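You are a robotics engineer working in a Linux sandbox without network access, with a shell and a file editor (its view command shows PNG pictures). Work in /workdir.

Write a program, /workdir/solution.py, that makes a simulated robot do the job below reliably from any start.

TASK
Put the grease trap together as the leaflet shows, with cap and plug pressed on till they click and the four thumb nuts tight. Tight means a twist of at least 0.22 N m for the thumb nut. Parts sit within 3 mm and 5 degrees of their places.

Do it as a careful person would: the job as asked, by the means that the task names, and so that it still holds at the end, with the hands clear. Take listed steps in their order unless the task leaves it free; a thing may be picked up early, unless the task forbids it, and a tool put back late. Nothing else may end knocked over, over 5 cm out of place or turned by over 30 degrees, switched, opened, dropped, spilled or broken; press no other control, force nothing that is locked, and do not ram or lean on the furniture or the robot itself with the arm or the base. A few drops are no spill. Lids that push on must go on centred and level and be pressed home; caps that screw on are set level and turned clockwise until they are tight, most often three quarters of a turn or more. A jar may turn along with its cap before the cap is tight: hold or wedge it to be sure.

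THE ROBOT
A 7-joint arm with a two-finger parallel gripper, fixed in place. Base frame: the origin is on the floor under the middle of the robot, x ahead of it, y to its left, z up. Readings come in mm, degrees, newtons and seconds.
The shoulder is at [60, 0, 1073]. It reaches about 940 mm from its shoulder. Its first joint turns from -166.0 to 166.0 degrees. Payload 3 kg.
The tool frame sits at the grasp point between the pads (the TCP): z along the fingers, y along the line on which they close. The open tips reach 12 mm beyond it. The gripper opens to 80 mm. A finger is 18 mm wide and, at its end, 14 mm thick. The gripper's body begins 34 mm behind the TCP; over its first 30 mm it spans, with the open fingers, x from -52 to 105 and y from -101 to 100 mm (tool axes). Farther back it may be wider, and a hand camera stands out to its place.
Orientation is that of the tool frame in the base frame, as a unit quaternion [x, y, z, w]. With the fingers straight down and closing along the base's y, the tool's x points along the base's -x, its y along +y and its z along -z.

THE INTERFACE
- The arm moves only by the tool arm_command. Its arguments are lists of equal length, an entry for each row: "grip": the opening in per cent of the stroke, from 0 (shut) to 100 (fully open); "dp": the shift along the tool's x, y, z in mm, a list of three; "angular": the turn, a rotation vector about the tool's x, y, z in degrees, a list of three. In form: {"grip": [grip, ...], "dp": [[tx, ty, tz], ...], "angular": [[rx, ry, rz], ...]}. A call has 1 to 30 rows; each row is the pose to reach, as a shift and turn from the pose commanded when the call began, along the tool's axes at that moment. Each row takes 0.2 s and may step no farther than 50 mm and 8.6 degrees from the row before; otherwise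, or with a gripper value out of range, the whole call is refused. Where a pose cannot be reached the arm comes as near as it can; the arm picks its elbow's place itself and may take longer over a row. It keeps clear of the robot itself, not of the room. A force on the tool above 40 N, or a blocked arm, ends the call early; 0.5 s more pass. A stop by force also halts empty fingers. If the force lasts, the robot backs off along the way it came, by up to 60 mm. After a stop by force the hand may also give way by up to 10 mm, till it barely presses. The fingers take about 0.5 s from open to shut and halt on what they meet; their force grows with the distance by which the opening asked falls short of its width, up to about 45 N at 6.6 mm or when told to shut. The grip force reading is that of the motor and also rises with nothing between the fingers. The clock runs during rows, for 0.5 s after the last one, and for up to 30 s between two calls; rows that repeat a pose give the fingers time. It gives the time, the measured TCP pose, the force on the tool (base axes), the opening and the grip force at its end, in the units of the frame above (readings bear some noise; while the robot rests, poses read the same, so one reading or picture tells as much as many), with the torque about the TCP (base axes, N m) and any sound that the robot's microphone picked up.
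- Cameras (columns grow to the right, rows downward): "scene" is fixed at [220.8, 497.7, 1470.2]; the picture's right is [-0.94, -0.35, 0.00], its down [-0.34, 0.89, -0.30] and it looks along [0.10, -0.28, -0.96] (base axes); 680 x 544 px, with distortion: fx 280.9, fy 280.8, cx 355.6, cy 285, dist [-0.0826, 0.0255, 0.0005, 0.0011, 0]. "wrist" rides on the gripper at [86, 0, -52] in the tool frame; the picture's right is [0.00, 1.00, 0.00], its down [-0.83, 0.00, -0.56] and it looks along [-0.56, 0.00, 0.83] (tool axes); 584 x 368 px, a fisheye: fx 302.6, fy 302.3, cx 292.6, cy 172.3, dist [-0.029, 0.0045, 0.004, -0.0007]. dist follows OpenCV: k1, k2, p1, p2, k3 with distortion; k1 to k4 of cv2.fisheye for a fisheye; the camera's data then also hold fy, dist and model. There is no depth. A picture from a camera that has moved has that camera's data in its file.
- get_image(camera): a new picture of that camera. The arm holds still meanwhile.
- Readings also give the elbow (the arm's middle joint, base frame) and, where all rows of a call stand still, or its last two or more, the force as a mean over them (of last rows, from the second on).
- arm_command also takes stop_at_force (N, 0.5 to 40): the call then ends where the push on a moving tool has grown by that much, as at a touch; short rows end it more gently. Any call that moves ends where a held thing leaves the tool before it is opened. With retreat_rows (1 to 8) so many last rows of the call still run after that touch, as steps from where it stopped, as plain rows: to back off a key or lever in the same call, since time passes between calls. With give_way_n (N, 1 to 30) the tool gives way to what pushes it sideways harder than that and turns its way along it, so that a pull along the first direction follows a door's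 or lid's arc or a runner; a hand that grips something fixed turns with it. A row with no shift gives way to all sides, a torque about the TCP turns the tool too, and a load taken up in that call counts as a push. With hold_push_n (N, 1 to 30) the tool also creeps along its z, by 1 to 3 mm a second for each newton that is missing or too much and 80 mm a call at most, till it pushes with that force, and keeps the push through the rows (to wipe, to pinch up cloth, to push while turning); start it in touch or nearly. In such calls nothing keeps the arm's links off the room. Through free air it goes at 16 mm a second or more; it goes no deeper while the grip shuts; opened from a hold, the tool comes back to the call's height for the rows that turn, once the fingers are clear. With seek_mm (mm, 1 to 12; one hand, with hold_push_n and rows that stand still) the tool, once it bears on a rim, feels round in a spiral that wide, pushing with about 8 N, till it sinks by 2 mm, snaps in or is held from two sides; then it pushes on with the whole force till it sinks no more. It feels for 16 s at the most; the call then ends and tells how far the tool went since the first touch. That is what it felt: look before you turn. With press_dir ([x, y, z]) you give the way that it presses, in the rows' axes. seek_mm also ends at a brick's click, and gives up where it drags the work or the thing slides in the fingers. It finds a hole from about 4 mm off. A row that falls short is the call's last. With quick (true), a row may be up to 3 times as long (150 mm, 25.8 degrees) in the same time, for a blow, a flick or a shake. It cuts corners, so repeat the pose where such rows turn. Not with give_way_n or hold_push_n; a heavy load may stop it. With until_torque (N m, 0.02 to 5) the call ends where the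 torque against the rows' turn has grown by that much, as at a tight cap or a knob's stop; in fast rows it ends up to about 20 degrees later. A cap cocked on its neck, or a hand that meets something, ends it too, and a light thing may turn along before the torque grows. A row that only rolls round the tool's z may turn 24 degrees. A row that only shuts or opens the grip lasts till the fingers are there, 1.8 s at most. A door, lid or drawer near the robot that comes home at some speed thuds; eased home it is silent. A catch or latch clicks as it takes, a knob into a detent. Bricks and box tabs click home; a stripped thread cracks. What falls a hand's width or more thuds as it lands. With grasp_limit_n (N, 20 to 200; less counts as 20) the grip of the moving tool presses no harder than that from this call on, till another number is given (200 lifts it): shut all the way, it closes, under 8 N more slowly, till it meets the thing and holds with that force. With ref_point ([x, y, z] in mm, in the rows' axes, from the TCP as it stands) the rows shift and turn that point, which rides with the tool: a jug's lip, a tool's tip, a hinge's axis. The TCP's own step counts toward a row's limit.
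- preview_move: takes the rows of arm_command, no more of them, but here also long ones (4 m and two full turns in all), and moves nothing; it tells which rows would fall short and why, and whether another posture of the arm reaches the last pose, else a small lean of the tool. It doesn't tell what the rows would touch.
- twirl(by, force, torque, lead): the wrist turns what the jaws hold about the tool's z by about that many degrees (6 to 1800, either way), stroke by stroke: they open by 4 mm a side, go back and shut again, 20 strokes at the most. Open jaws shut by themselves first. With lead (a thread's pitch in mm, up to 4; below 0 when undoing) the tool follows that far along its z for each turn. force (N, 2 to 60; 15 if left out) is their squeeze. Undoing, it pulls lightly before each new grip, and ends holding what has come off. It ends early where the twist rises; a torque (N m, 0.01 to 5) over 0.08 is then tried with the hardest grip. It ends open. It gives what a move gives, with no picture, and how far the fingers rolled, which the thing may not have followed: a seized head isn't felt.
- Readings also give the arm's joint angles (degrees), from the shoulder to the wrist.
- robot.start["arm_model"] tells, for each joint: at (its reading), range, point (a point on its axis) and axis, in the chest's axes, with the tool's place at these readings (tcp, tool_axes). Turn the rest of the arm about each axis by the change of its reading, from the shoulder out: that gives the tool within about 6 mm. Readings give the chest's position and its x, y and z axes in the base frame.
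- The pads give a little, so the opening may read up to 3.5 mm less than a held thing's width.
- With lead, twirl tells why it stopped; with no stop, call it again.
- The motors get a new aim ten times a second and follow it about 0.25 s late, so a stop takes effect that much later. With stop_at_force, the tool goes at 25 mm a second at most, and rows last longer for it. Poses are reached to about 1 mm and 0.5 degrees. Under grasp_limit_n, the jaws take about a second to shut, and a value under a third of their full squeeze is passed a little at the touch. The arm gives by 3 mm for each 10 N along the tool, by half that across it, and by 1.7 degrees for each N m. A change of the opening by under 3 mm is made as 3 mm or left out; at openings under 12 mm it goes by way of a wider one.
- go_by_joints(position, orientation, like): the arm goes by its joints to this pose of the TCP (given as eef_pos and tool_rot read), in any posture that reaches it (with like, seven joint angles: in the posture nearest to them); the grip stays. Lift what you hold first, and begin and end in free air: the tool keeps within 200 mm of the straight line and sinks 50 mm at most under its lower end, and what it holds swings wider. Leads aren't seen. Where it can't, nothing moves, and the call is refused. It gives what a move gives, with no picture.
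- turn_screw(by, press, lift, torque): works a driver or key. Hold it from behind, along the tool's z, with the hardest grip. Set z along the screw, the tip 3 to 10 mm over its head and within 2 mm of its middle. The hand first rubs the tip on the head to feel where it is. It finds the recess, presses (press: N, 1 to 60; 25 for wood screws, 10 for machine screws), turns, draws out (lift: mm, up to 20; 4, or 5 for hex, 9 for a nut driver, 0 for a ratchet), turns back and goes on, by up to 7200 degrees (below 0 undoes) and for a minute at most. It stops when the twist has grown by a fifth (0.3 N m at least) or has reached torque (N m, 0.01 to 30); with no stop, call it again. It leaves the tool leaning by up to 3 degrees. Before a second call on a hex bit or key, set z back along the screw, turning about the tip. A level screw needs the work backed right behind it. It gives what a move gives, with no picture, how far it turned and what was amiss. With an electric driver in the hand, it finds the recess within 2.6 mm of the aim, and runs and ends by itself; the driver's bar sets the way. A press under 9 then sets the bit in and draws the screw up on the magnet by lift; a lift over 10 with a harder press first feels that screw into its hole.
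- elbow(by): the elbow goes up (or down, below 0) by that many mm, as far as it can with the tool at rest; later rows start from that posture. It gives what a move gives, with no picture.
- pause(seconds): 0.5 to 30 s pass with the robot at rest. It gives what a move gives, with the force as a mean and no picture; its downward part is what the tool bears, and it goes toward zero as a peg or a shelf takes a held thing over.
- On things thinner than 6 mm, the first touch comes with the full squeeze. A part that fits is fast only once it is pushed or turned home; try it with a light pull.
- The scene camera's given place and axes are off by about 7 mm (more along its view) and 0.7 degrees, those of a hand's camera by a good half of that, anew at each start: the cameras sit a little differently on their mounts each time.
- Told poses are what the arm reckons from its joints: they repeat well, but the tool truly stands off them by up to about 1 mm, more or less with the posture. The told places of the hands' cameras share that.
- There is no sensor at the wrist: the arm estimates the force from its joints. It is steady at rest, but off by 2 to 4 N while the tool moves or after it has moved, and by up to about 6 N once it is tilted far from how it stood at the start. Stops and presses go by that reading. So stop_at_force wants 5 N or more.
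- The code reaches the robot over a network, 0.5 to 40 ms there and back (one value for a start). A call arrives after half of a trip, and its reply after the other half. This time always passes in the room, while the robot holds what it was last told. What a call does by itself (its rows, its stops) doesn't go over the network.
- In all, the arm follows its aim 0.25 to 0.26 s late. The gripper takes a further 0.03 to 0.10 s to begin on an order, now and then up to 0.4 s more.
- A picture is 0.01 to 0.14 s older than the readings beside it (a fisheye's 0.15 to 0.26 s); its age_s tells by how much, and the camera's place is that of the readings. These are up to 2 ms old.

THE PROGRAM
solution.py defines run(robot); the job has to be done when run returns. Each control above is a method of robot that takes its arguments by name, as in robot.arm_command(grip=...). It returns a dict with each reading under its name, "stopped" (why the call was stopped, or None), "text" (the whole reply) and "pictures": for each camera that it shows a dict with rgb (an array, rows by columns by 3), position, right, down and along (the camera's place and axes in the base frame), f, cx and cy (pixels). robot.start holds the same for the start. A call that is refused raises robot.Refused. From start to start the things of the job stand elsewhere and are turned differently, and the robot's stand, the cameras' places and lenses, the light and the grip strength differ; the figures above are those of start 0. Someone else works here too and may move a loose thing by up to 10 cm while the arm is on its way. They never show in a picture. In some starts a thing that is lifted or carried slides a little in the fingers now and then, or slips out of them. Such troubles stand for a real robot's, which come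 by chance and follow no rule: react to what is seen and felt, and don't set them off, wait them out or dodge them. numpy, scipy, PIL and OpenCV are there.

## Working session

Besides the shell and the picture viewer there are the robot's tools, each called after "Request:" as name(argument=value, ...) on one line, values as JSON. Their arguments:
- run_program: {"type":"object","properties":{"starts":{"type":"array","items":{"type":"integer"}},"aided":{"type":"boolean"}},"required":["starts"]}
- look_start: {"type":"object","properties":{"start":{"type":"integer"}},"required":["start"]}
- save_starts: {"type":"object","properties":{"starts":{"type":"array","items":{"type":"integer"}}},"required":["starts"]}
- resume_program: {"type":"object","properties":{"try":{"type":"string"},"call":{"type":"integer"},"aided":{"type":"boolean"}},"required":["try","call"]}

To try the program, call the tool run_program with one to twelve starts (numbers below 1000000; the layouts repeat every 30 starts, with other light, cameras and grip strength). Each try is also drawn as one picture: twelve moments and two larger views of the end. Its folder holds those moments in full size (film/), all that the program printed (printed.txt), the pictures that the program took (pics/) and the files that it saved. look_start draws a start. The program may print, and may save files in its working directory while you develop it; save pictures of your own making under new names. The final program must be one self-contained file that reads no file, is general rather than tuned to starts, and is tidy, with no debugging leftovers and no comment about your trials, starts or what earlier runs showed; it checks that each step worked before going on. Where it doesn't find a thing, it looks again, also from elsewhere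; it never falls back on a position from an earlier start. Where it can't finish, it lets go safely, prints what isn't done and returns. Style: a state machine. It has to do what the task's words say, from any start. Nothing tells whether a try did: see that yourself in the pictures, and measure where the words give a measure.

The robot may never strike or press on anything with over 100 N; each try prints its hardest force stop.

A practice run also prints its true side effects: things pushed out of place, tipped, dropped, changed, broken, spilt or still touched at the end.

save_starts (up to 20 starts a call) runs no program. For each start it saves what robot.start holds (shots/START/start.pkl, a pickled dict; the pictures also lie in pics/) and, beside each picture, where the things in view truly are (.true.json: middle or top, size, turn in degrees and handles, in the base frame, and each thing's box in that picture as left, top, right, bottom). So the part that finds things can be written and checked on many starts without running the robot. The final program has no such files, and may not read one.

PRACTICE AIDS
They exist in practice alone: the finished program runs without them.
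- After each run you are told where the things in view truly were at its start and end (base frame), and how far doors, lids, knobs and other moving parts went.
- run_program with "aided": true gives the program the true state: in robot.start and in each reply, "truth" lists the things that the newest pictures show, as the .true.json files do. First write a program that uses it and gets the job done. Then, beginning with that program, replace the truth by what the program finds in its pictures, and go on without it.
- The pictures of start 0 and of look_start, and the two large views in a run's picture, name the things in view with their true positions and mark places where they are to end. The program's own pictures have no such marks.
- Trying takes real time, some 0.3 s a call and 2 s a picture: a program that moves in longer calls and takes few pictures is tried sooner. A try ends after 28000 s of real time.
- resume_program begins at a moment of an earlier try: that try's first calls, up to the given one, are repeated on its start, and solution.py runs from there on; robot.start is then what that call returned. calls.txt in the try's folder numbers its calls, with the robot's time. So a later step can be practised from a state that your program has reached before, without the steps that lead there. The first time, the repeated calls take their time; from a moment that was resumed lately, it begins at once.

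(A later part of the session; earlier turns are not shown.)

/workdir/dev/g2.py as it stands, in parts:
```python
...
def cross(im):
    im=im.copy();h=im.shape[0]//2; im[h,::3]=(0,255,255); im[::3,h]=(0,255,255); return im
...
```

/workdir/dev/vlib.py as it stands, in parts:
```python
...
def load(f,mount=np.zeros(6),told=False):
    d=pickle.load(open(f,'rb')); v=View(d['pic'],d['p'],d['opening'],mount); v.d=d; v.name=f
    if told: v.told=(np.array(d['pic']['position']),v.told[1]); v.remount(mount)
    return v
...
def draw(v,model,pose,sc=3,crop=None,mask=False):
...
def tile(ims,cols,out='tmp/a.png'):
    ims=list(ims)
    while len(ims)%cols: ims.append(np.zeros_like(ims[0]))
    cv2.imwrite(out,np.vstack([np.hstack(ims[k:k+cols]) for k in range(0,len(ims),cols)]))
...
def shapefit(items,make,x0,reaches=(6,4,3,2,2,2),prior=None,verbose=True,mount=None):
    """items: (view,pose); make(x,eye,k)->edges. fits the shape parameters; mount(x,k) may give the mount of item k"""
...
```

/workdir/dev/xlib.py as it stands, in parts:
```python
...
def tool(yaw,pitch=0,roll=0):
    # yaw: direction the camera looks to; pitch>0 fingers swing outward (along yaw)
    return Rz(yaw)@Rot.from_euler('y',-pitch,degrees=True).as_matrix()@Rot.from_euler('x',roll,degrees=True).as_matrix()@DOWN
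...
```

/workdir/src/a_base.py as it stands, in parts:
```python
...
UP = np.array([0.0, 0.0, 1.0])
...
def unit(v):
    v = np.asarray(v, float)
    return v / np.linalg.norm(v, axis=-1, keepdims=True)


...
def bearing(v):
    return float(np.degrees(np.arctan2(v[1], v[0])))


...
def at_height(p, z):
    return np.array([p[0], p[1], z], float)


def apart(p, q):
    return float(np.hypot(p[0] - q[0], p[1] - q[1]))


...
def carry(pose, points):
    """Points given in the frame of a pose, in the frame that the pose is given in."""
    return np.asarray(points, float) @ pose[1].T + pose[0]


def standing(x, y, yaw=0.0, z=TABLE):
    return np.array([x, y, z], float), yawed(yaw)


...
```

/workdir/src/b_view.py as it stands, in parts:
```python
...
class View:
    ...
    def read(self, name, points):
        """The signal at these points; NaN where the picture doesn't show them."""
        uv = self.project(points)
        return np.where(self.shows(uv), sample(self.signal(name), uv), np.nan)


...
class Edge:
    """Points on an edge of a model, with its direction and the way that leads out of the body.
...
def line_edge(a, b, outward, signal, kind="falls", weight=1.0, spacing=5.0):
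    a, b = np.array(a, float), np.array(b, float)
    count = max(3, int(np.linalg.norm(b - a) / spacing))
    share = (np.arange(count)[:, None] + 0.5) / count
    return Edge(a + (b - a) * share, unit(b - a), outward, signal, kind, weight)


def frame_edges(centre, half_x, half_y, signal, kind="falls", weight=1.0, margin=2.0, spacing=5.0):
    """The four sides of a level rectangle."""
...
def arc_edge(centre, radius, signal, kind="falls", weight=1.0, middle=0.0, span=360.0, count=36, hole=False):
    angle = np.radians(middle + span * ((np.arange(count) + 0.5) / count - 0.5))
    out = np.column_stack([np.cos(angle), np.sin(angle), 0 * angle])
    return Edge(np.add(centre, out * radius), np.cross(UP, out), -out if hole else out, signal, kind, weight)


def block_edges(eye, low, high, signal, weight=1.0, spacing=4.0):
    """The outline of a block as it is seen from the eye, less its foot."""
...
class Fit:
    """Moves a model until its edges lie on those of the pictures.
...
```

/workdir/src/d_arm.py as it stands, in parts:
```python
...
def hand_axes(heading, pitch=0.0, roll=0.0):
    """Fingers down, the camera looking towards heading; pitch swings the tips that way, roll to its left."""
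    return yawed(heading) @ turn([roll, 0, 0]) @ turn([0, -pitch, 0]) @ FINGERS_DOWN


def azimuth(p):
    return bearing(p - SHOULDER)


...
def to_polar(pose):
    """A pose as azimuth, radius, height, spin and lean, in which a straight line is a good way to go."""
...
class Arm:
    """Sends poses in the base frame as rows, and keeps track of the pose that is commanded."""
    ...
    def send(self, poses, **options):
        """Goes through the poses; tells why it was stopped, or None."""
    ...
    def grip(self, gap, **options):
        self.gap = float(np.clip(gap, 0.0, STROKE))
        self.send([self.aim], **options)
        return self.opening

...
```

```bash
cd /workdir && cat runs/014_start45/printed.txt | sed -e 's/t=[0-9.]* p=\[[^]]*\] //' | cut -c1-200
```

```text
[495.12 571.72 740.  ] -45.66552200984205 [ 1.77 -0.16 -5.51 -0.36  0.09 -0.53]
lid: d=[0. 0. 0.] F=[ 1.4 -0.5 -3.8] Mz=0.06 open=16.1 STOP
w3 down: d=[0.4  0.66 3.1 ] F=[-1.7 -1.4  6.5] Mz=0.08 open=24.8 
   over goal [0.4  0.66 0.1 ]
n2 down: d=[0. 0. 0.] F=[1.1 0.4 0.2] Mz=0.0 open=33.9 
   over goal [-0.07  0.49  3.6 ]
stroke 0 m0 0.0 spin -90: d=[0.17 0.09 0.7 ] F=[0.2 1.4 1.7] Mz=-0.01 open=33.9 
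    2_0 [([495.0, 573.0, 828.0], [740.0, 916.0], -46.0, 0), ([481.0, 447.0, 926.0], [913.0, 939.0], -120.0, 0)]
stroke 1 m0 0.04 spin -90: d=[-0.33  0.29  0.31] F=[-0.6  2.5  0.5] Mz=0.0 open=34.6 
stroke 2 m0 0.05 spin -90: d=[0.07 0.09 0.11] F=[1.2 0.4 0.5] Mz=0.14 open=35.0 
stroke 3 m0 -0.04 spin -90: d=[-0.03  0.19  0.01] F=[ 1.8 -0.6  0.6] Mz=-0.02 open=33.9 
    2_3 [([495.0, 572.0, 828.0], [740.0, 916.0], -46.0, 0), ([481.0, 447.0, 923.0], [910.0, 936.0], 179.0, 0)]
   >> 137.3 [481.  445.9 933.2] [0.5 0.4 0.2] ['stopped in row 13: the torque grew by the amount asked; the commanded pose is now the measured one'] ['stopped in row 13']
stroke 4 m0 -0.09 spin 19: d=[0. 0. 0.] F=[0.5 0.4 0.2] Mz=-0.06 open=34.6 STOP
    2_tight [([495.0, 572.0, 828.0], [740.0, 916.0], -46.0, 0), ([481.0, 447.0, 922.0], [909.0, 935.0], 28.0, 0)]
rest: d=[0. 0. 0.] F=[ 1.3 -0.2  0.2] Mz=-0.06 open=34.6 
open: d=[0. 0. 0.] F=[ 1.3 -0.3  0.2] Mz=-0.06 open=46.5 
regrip: d=[-0.43 -0.21  0.31] F=[ 1.  -0.2 -0.6] Mz=0.17 open=34.3 
166 166.2 [-0.06, 0.11, 0.12] [ 1.1 -0.6  0.6]
162 162.3 [-0.04, 0.16, 0.09] [ 1.1 -0.3  0.2]
158 158.3 [-0.05, -0.05, 0.08] [0.7 0.  1.3]
154 154.3 [0.21, 0.06, 0.04] [ 0.8 -1.1 -0.1]
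150 150.2 [-0.03, -0.05, -0.04] [ 0.5 -0.1  0.2]
146 146.1 [0.04, 0.14, 0.01] [ 2.2 -0.7  0.6]
142 142.3 [0.17, -0.06, 0.0] [ 1.  -2.1  0.2]
    2_x6 [([495.0, 572.0, 828.0], [740.0, 916.0], -46.0, 0), ([481.0, 447.0, 922.0], [909.0, 935.0], 0.0, 0)]
138 138.2 [0.17, 0.03, -0.03] [ 1.  -1.6  0. ]
134 134.1 [0.06, -0.02, 0.08] [ 0.9 -0.5  0.5]
130 130.0 [-0.09, 0.07, 0.0] [1.5 0.4 0.7]
126 126.2 [0.12, 0.04, -0.01] [ 1.1 -0.3  0.4]
122 122.1 [0.14, 0.02, 0.03] [ 1.1 -1.1  0. ]
118 118.2 [0.11, 0.18, 0.06] [ 1.3 -1.1  0.4]
114 114.3 [0.06, 0.06, 0.0] [ 1.3 -0.8  1. ]
    2_x13 [([495.0, 572.0, 828.0], [740.0, 916.0], -46.0, 0), ([481.0, 447.0, 922.0], [909.0, 935.0], -28.0, 0)]
w2 down: d=[-0.51 -0.09  2.7 ] F=[ 0.4 -0.3  6. ] Mz=0.11 open=24.1 
   over goal [-0.51 -0.09 -0.3 ]
n0 down: d=[0. 0. 0.] F=[1.8 1.1 0.7] Mz=0.03 open=34.6 
   over goal [0.09 0.6  3.1 ]
stroke 0 m0 0.03 spin -40: d=[-0.31  0.07  0.58] F=[ 2.3 -1.6  0.8] Mz=0.13 open=34.6 
    0_0 [([495.0, 572.0, 828.0], [740.0, 916.0], -46.0, 0), ([509.0, 698.0, 926.0], [913.0, 939.0], 100.0, 0)]
stroke 1 m0 0.06 spin -40: d=[-0.61  0.07  0.56] F=[ 1.1 -1.1  1. ] Mz=-0.05 open=35.0 
stroke 2 m0 -0.04 spin -40: d=[-0.61  0.27  0.53] F=[0.8 0.  0.6] Mz=-0.17 open=33.9 
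stroke 3 m0 0.03 spin -40: d=[-0.91 -0.13  0.81] F=[0.3 2.4 0.1] Mz=-0.03 open=34.6 
    0_3 [([495.0, 572.0, 828.0], [740.0, 916.0], -46.0, 0), ([509.0, 698.0, 925.0], [912.0, 938.0], -140.0, 0)]
stroke 4 m0 0.03 spin -40: d=[-0.81  0.07  0.79] F=[ 0.5 -1.6  1.8] Mz=0.18 open=35.0 
stroke 5 m0 0.0 spin -40: d=[-1.21 -0.33  0.27] F=[0.5 3.6 1.1] Mz=-0.06 open=33.9 
stroke 6 m0 -0.01 spin -40: d=[-1.11  0.07  0.64] F=[1.2 2.4 0.4] Mz=-0.12 open=34.3 
stroke 7 m0 0.01 spin -40: d=[-1.21 -0.03  0.72] F=[1.  1.1 1.5] Mz=0.01 open=34.6 
stroke 8 m0 -0.01 spin -40: d=[-0.91  0.17  0.2 ] F=[1.3 1.6 1. ] Mz=0.02 open=33.9 
stroke 9 m0 0.06 spin -40: d=[-1.31  0.07 -0.52] F=[0.3 2.6 1. ] Mz=0.06 open=34.6 
   >> 315.9 [508.8 697.3 933.9] [ 2.5 -0.8  0.8] ['stopped in row 4: the torque grew by the amount asked; the commanded pose is now the measured one'] ['stopped in row 4']
stroke 10 m0 -0.2 spin 26: d=[0. 0. 0.] F=[ 2.5 -0.8  0.8] Mz=0.1 open=35.0 STOP
    0_tight [([495.0, 572.0, 828.0], [740.0, 916.0], -45.0, 0), ([509.0, 698.0, 924.0], [911.0, 937.0], 85.0, 0)]
rest: d=[0. 0. 0.] F=[ 1.8 -0.2  0.3] Mz=0.1 open=35.0 
open: d=[ 0.   0.  -0.1] F=[ 2.  -0.2  0.2] Mz=0.09 open=45.8 
regrip: d=[-0.11  0.07  0.06] F=[0.7 0.6 1.3] Mz=0.04 open=33.9 
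36 36.0 [-0.08, -0.05, -0.08] [ 1.3 -0.7  1.1]
32 32.3 [-0.16, 0.01, 0.06] [2.1 0.  0.6]
28 28.2 [0.03, 0.13, 0.02] [ 1.2 -0.6  1. ]
24 24.3 [-0.01, -0.1, -0.01] [ 1.3 -0.5  1.2]
20 20.2 [0.07, -0.1, 0.02] [ 1.  -1.5  1.3]
16 16.0 [-0.07, 0.04, -0.03] [ 1.6 -0.5  1.1]
12 12.3 [-0.02, -0.04, -0.15] [ 1.6 -0.9  1. ]
    0_x6 [([495.0, 573.0, 828.0], [740.0, 916.0], -46.0, 0), ([509.0, 698.0, 924.0], [911.0, 937.0], 57.0, 0)]
8 8.1 [0.12, 0.16, -0.07] [ 2.9 -1.2  1.3]
4 4.1 [-0.09, 0.0, -0.09] [ 1.7 -0.5  1.2]
0 0.2 [-0.07, -0.07, -0.13] [ 1.4 -0.8  1.5]
-4 -3.8 [0.09, 0.02, -0.03] [ 1.6 -1.6  1.6]
-8 -8.1 [0.11, 0.09, -0.05] [ 1.5 -1.3  1.3]
-12 -11.8 [-0.01, 0.16, -0.02] [ 2.4 -0.3  1.5]
-16 -16.0 [-0.08, 0.28, -0.04] [2.1 0.4 0.8]
    0_x13 [([495.0, 573.0, 828.0], [740.0, 916.0], -46.0, 0), ([509.0, 698.0, 923.0], [910.0, 936.0], 29.0, 0)]
```

```bash
cd /workdir && awk '$2>165 && $2<175' runs/014_start45/calls.txt; cat > dev/x6.py <<'E'
def run(robot):
    a=Arm(robot); a.gap=0; print(a.pose[0],a.opening)
    c=a.pose[0].copy(); azc=azimuth(c); z=[c[2]]; pitch=0
    def nut(tag):
        o=a.robot.get_image(camera='wrist'); print('   ',tag,[(t['centre'],t['foot_top_z'],t['yaw']) for t in o['truth'] if (t['name']=='thumb nut' and apart(t['centre'],c)<40) or t['name']=='grease trap'])
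    def arc(h0,h1,step,dz,**k):
        n=max(1,int(np.ceil(abs(h1-h0)/step))); P=[(at_height(c,z[0]+dz*i/n),hand_axes(azc+h0+(h1-h0)*i/n,pitch)) for i in range(1,n+1)]
        z[0]+=dz; return a.send(P+P[-1:],**k)
    def spin(): return to_polar(a.pose)[3]
    tot=0
    for k in range(8):
        a.grip(46); arc(spin(),170,22,0); a.grip(0)
        s=arc(170,-90,6,-260/360*1.25,until_torque=.5); tot+=170-spin(); print(k,tot,a.pose[0][2],a.reply['wrist_torque'][2],a.force)
        if s: break
    nut('tight')
    a.grip(46); arc(spin(),170,22,0); a.grip(0); h=170; nut('regrip')
    for k in range(30):
        arc(h,h-2,2,0); h-=2; print(h,'%.1f'%(spin()-h),a.reply['wrist_torque'][2],end=' | ')
        if k%10==9: nut(k)
E
cat src/a_base.py src/b_view.py src/d_arm.py dev/dlib.py dev/x6.py > solution.py
```

```text
99 165.1 s arm_command
100 166.2 s arm_command
101 167.2 s arm_command
102 168.3 s arm_command
103 169.2 s arm_command
104 170.3 s arm_command
105 171.3 s arm_command
106 172.4 s arm_command
107 173.3 s arm_command
108 174.5 s arm_command
```

Request:
resume_program(try="runs/014_start45", call=100, aided=true)

```text
start 45: the program ran to its end; ended at 259 s after 61 calls; force stops 0; side effects: trap nut is still touched; picture: runs/015_start45/film.png
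truly, at the start (base frame, mm): grease trap middle [495.0, 573.0, 828.0], turned -46.0 degrees; screen plate middle [756.0, 460.0, 817.0], turned -13.0 degrees; weir plate middle [739.0, 386.0, 817.0], turned -13.0 degrees; scum plate middle [747.0, 423.0, 817.0], turned -13.0 degrees; strainer basket middle [649.0, 283.0, 779.0], turned 41.0 degrees; dip pipe middle [608.0, 134.0, 799.0], turned -30.0 degrees; trap lid middle [211.0, 753.0, 756.0], turned -134.0 degrees; nylon washer middle [489.0, 374.0, 744.0], turned 127.0 degrees; nylon washer middle [602.0, 222.0, 744.0], turned -53.0 degrees; nylon washer middle [495.0, 260.0, 744.0], turned -85.0 degrees; nylon washer middle [408.0, 308.0, 744.0], turned 136.0 degrees; pipe cap middle [700.0, 171.0, 753.0], turned 48.0 degrees; sampling plug middle [529.0, 199.0, 752.0], turned -73.0 degrees; thumb nut middle [287.0, 498.0, 753.0], turned 151.0 degrees; thumb nut middle [261.0, 566.0, 753.0], turned -137.0 degrees; thumb nut middle [345.0, 440.0, 753.0], turned -27.0 degrees
truly, at the end (base frame, mm): grease trap middle [495.0, 572.0, 828.0], turned -46.0 degrees; screen plate middle [756.0, 460.0, 817.0], turned -13.0 degrees; weir plate middle [739.0, 386.0, 817.0], turned -13.0 degrees; scum plate middle [747.0, 423.0, 817.0], turned -13.0 degrees; strainer basket middle [649.0, 283.0, 779.0], turned 41.0 degrees; dip pipe middle [608.0, 134.0, 799.0], turned -30.0 degrees; trap lid middle [494.0, 572.0, 908.0], turned -46.0 degrees; nylon washer middle [489.0, 374.0, 744.0], turned 127.0 degrees; nylon washer middle [602.0, 222.0, 744.0], turned -53.0 degrees; nylon washer middle [495.0, 260.0, 744.0], turned -85.0 degrees; nylon washer middle [481.0, 446.0, 901.0], turned 142.0 degrees; pipe cap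 middle [700.0, 171.0, 753.0], turned 48.0 degrees; sampling plug middle [529.0, 199.0, 752.0], turned -73.0 degrees; thumb nut middle [287.0, 498.0, 753.0], turned 151.0 degrees; thumb nut middle [261.0, 566.0, 753.0], turned -137.0 degrees; thumb nut middle [481.0, 447.0, 919.0], turned 108.0 degrees
[480.6 446.2 932.8] 34.3
0 259.95775214572507 931.7 0.16 [ 0.6 -0.9  0.8]
1 519.8826760965451 931.2 -0.04 [ 2.6 -2.   0.5]
2 779.8740154714163 930.4 0.04 [ 1.4 -0.4  0.6]
   >> 226.3 [480.6 446.  930.1] [ 1.  -1.   1.8] ['stopped in row 8: the torque grew by the amount asked; the commanded pose is now the measured one'] ['stopped in row 8']
3 943.6791252580331 930.1 -0.16 [ 1.  -1.   1.8]
    tight [([495.0, 572.0, 828.0], [740.0, 916.0], -46.0), ([481.0, 447.0, 919.0], [906.0, 932.0], 127.0)]
    regrip [([495.0, 572.0, 828.0], [740.0, 916.0], -46.0), ([481.0, 447.0, 919.0], [906.0, 932.0], 127.0)]
168 1.0 0.53 | 166 0.8 0.35 | 164 1.3 0.6 | 162 0.9 0.37 | 160 1.0 0.08 | 158 0.9 0.27 | 156 0.8 0.26 | 154 0.6 0.18 | 152 0.8 0.39 | 150 1.2 0.38 |     9 [([495.0, 572.0, 828.0], [740.0, 916.0], -46.0), ([481.0, 447.0, 919.0], [906.0, 932.0], 123.0)]
148 1.2 0.51 | 146 1.5 0.49 | 144 1.4 0.49 | 142 1.4 0.62 | 140 1.6 0.45 | 138 1.3 0.44 | 136 1.5 0.54 | 134 1.7 0.73 | 132 1.6 0.59 | 130 1.6 0.69 |     19 [([495.0, 572.0, 828.0], [740.0, 916.0], -46.0), ([481.0, 447.0, 919.0], [906.0, 932.0], 109.0)]
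128 1.2 0.61 | 126 1.4 0.64 | 124 1.3 0.62 | 122 1.2 0.55 | 120 1.2 0.4 | 118 1.2 0.31 | 116 0.7 0.05 | 114 0.9 0.29 | 112 0.8 0.09 | 110 0.4 -0.04 |     29 [([495.0, 572.0, 828.0], [740.0, 916.0], -46.0), ([481.0, 447.0, 919.0], [906.0, 932.0], 108.0)]
```

```bash
cd /workdir && cat > dev/g6.py <<'E'
exec(open('dev/vlib.py').read())
def knob(eye,radius,low,top,signal,lobes=0,depth=0,count=36):
    ang=np.radians((np.arange(count)+.5)*360/count); r=radius-depth*(1-np.cos(lobes*ang))/2; dr=-depth*lobes*np.sin(lobes*ang)/2
    out=np.c_[np.cos(ang),np.sin(ang),0*ang]; tan=np.cross(UP,out); P=out*r[:,None]; al=unit(tan*r[:,None]+out*dr[:,None]); n=np.cross(al,UP)
    facing=((eye-P)*n).sum(1)>0
    P[:,2]=np.where(facing,low,top)
    k=np.abs(out@unit(eye*[1,1,0]))>.0
    return [Edge(P,al,n,signal)]
def sel(name,files):
    it=[]
    for f in files:
        R=os.path.dirname(f); trap,mount=pickle.load(open(R+'/cal.pk','rb')); v=load(f,mount)
        c=[t for t in v.d['truth'] if t['name']==name]
        if not c: continue
        t=min(c,key=lambda t:apart(t['centre'],v.tool[0])); it.append((v,standing(*t['centre'][:2],t['yaw'],t['foot_top_z'][0] if t['foot_top_z'][0]>745 else 740)))
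    return it
def go(name,files,mk,x0,sc=3,crop=(330,330),pr=None):
    it=sel(name,files); N=len(x0)
    def make(x,eye,k):
        es=mk(x,eye)
        for e in es: e.points=e.points+x[N+3*k:N+3*k+3]
        return es
    x=shapefit(it,make,list(x0)+[0]*3*len(it),prior=(pr or [3]*N)+[1,1,.3]*len(it),verbose=False); print(name,x[:N],'\n',x[N:].reshape(-1,3).T)
    return [draw(v,lambda e:make(x,e,k),p,sc,crop) for k,(v,p) in enumerate(it)]
A='runs/010_start36/';B='runs/014_start45/'
if __name__=='__main__':
  ims=[]
  ims+=go('pipe cap',[A+'cap_pre.pkl',A+'cap_grip.pkl',A+'pipe_grip.pkl',A+'weir_grip.pkl'],lambda x,e:knob(e,x[0],x[1],x[2],'blue'),(19.5,9,26),2.4)
  ims+=go('sampling plug',[A+'plug_pre.pkl',A+'plug_grip.pkl',A+'plug_lift.pkl',A+'pipe_after.pkl'],lambda x,e:knob(e,x[0],x[1],x[2],'orange'),(18.5,8,24),2.4)
  ims+=go('thumb nut',[A+'nut1_pre.pkl',A+'nut1_grip.pkl',B+'thumb nut2_pre.pkl',B+'thumb nut0_pre.pkl'],lambda x,e:knob(e,x[0],x[1],x[2],'dark',6,x[3],48),(18,12,26,3),2.4)
  ims+=go('nylon washer',[A+'washer1_pre.pkl',A+'washer1_grip.pkl',B+'nylon washer3_pre.pkl',B+'nylon washer2_pre.pkl'],lambda x,e:knob(e,x[0],x[1],x[2],'light')+[arc_edge((0,0,x[2]),x[3],'light',hole=True,count=14)],(13,0,9,4.7),3.5)
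  ims+=go('dip pipe',[A+'pipe_pre.pkl',A+'pipe_grip.pkl',A+'pipe_lift.pkl',A+'bask_pre.pkl'],lambda x,e:[arc_edge((0,0,x[2]),x[0],'light'),arc_edge((0,0,x[2]),x[1],'light',hole=True)],(18,14.5,118),2.4)
  tile(ims,5)
E
python3 dev/g6.py
```

```text
pipe cap [18.98  7.94 24.12] 
 [[-1.08 -0.26 -0.65 -0.11]
 [ 0.21  0.54  0.07 -0.27]
 [-0.03  0.05 -0.05  0.01]]
sampling plug [18.16  5.98 21.89] 
 [[-0.37 -0.4  -0.86 -0.36]
 [ 0.11 -0.01  0.33  0.65]
 [ 0.    0.    0.02 -0.06]]
thumb nut [16.66 10.84 24.75  3.16] 
 [[ 0.49  0.57  0.72 -0.52]
 [ 0.71 -0.47 -0.14 -0.1 ]
 [-0.06  0.03 -0.    0.01]]
nylon washer [13.17 -0.09  7.34  4.39] 
 [[-0.49 -0.59 -1.02  0.39]
 [ 0.62  0.3   0.68  0.77]
 [-0.02  0.   -0.05  0.05]]
dip pipe [ 17.98  14.43 116.39] 
 [[-0.06 -0.34 -0.96  0.38]
 [-0.19 -0.36  0.23  0.2 ]
 [ 0.03 -0.1  -0.03  0.08]]
```

View /workdir/tmp/a.png

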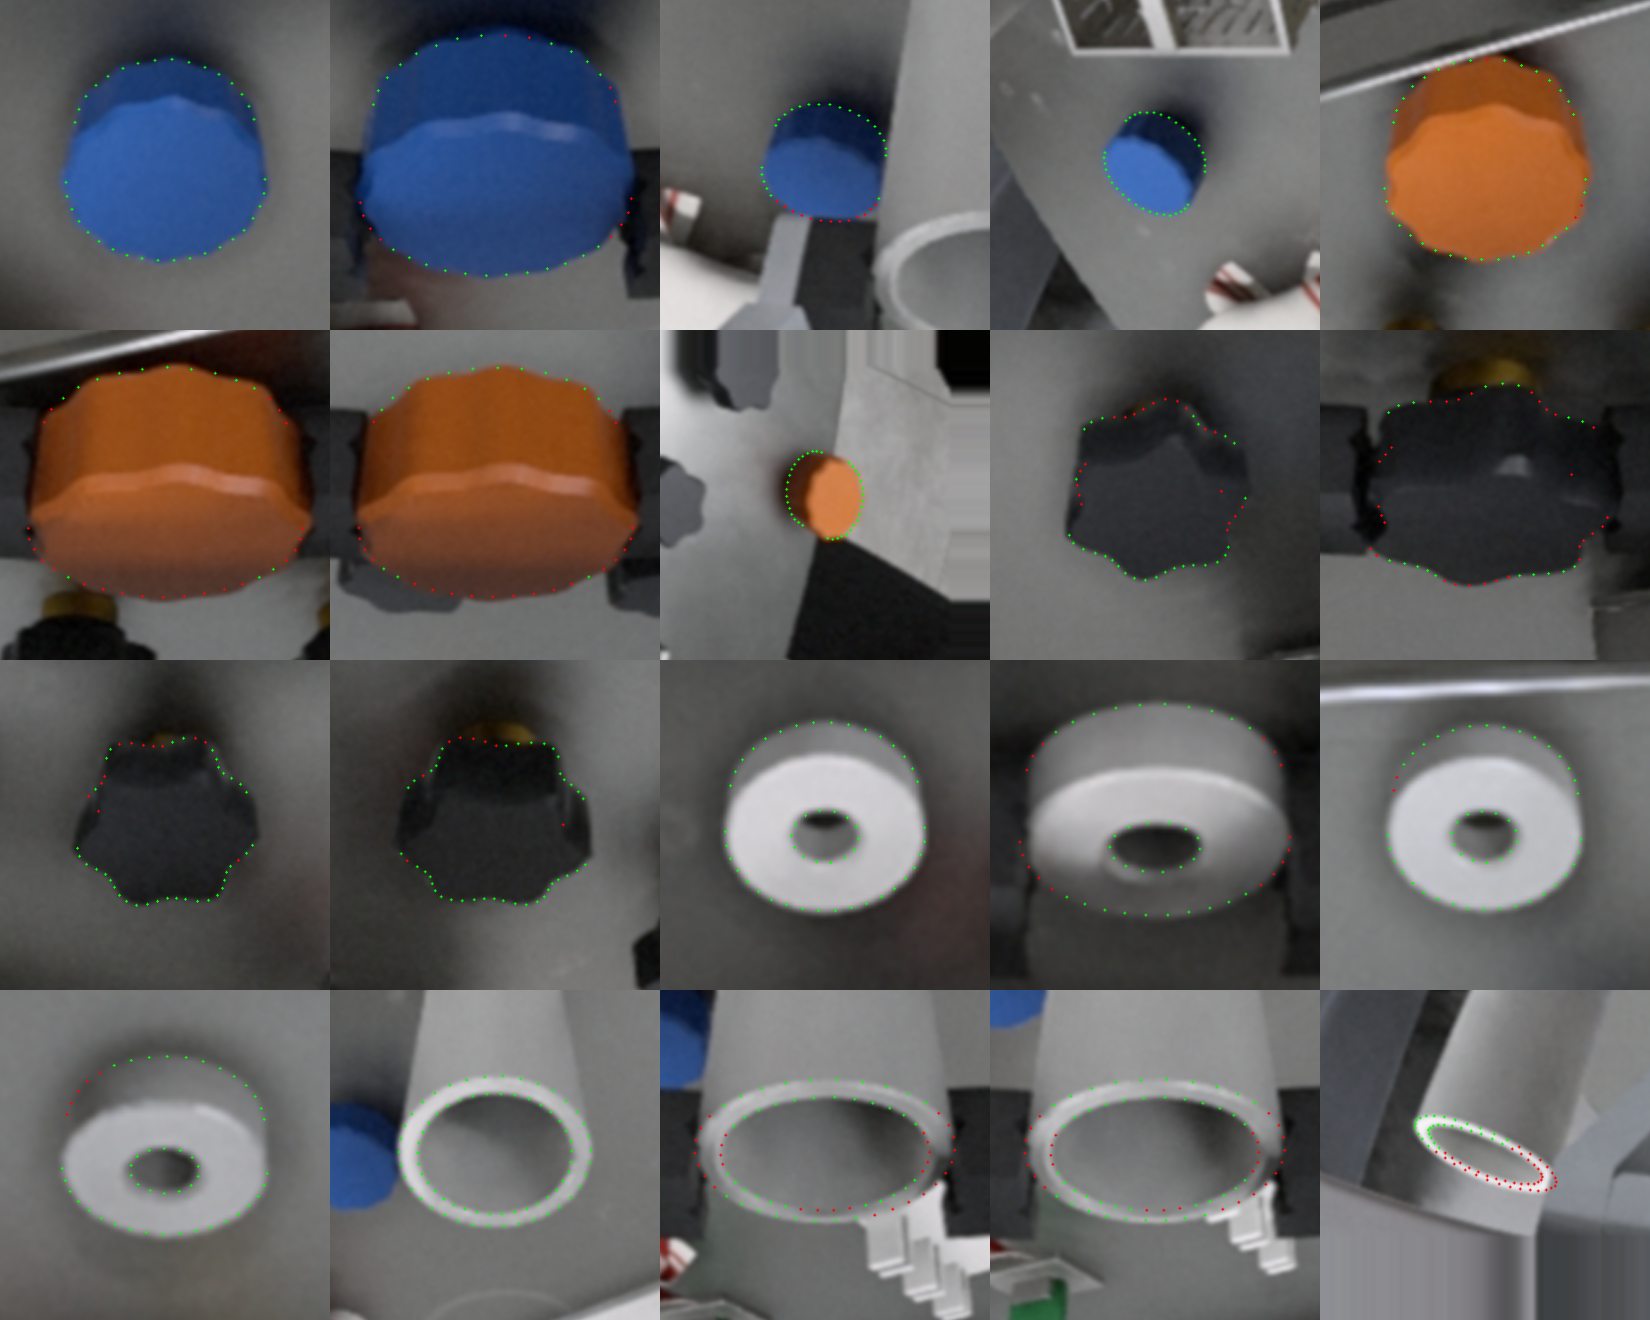

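```bash
cd /workdir && cat > dev/g7.py <<'E'
__name__='x'
exec(open('dev/g6.py').read())
def rim(x,eye): 
    es=frame_edges((0,0,x[2]),x[0],x[1],'light','ridge',margin=6)
    c=np.array([99,0,x[3]]); k=(151-37)/(eye[2]-37); q=c+(eye-c)*k
    if abs(q[0])<115 and abs(q[1])<60: es+=[arc_edge(c+[x[4],0,0],22.9,'blue',middle=bearing(c-eye),span=170,count=20),arc_edge(c+[x[4],0,0],18.6,'blue',hole=True,middle=bearing(eye-c),span=150,count=16)]
    return es
for R in (A,B):
    trap,mount=pickle.load(open(R+'cal.pk','rb')); it=[(load(R+f't{i}.pkl'),trap) for i in range(4)]
    def make(x,eye,k):
        es=rim(x,eye)
        for e in es: e.points=carry(standing(*x[5:8],0),e.points)
        return es
    x=shapefit(it,make,[134.4,79.5,152.5,38,0,0,0,0,*mount],(4,3,2,2),[2,2,.01,3,2,3,3,1,4,4,6,.5,.5,.5],mount=lambda x,k:x[8:])
for R in (A,B,'runs/009_start36/','runs/008_start33/','runs/008_start34/','runs/008_start39/'):
    trap,mount=pickle.load(open(R+'cal.pk','rb')); vs=[load(f) for f in sorted(glob.glob(R+'t[0-3].pkl'))]
    f=Fit(vs,lambda e:rim([134.4,79.5,152.5,38,0],e),trap,(9,9,0,0,0,3),(10,6,4,3,2),mount=np.zeros(6)); print(R,pp(f.pose),f.change[6:],f.support); pickle.dump((f.pose,f.change[6:]),open(R+'cal.pk','wb'))
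def bask(x,eye): return frame_edges((0,0,x[2]),x[0],x[1],'light','ridge',margin=4)+block_edges(eye,(-x[3],-x[4],x[5]),(x[3],x[4],x[6]),'red',spacing=2.5)+[line_edge((-x[3]+3,s*x[4],x[5]),(x[3]-3,s*x[4],x[5]),(0,s,-1),'red') for s in (-1,1) if eye[1]*s>20]
ims=go('strainer basket',[A+'bask_pre.pkl',A+'bask_grip.pkl',A+'bask_after.pkl','runs/008_start33/basket0.pkl','runs/008_start34/basket0.pkl','runs/008_start39/basket0.pkl'],bask,(35,73,50,6,23,58,78),1.8,(480,480))
ims+=go('thumb nut',[A+'nut1_grip.pkl',B+'thumb nut2_lift.pkl',B+'thumb nut0_lift.pkl'],lambda x,e:knob(e,16.7,12.3,26,'dark',6,3.2,48)+[arc_edge((0,0,x[1]),x[0],'yellow',middle=bearing(e),span=100,count=12)],(9,0),3,(480,480),[3,.1])
ims+=go('weir plate',[A+'weir_pre.pkl',A+'weir_lift.pkl','runs/008_start39/plate0.pkl'],lambda x,e:block_edges(e,(-x[0],-x[1],0),(x[0],x[1],x[2]),'yellow'),(77,2,139),1.3,(480,480))
tile(ims,4)
E
python3 dev/g7.py
```

```text
[134.53  79.61 152.5   37.94   0.26  -0.02  -0.02  -0.02  -1.28   0.31  -2.99  -0.05  -0.01   0.07] 
sd [0.1  0.06 0.   0.24 0.15 0.04 0.03 0.08 0.26 0.1  0.15 0.02 0.05 0.07] med 0.22476342061551977
[134.69  79.7  152.5   37.91   0.46   0.03  -0.05   0.05   1.9    0.55  -7.22  -0.37   0.07  -0.58] 
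sd [0.1  0.07 0.   0.21 0.11 0.04 0.04 0.08 0.25 0.11 0.17 0.02 0.05 0.07] med 0.21222837633503164
runs/010_start36/ [459.07 459.77 740.   -44.95] [-1.25  0.35 -2.76 -0.04 -0.01  0.06] 0.8486635202629179
runs/014_start45/ [495.15 571.7  740.   -45.64] [ 1.59  0.72 -6.71 -0.35  0.13 -0.56] 0.8497761565406307
runs/009_start36/ [459.11 459.68 740.   -45.01] [-1.06  0.97 -2.73  0.09 -0.06  0.04] 0.8453843135224737
runs/008_start33/ [ 545.76  509.4   740.   -136.8 ] [-1.06  0.62  5.75 -0.05 -0.12 -0.01] 0.8826325981504236
runs/008_start34/ [352.12 644.01 740.   -45.27] [ 2.54  2.6   4.02 -0.23  0.24 -0.06] 0.9256923136966569
runs/008_start39/ [462.31 302.08 740.   -47.32] [-1.14 -1.17  6.52 -0.25 -0.17 -0.01] 0.8676755035222645
strainer basket [35.41 72.98 50.79  5.62 24.42 54.19 77.19] 
 [[ 0.09  0.63  0.12 -0.56 -0.5  -0.32]
 [ 0.89  0.04  0.71 -0.42 -0.2  -0.01]
 [ 0.2  -0.02 -0.15 -0.01  0.01 -0.06]]
thumb nut [8.22 0.01] 
 [[ 0.39  0.53 -0.68]
 [-0.45  0.33 -0.82]
 [ 0.13  0.04  0.34]]
weir plate [ 77.51   2.12 139.24] 
 [[-0.35  0.07  0.77]
 [ 0.43 -0.35  0.12]
 [-0.05  0.02  0.03]]
```

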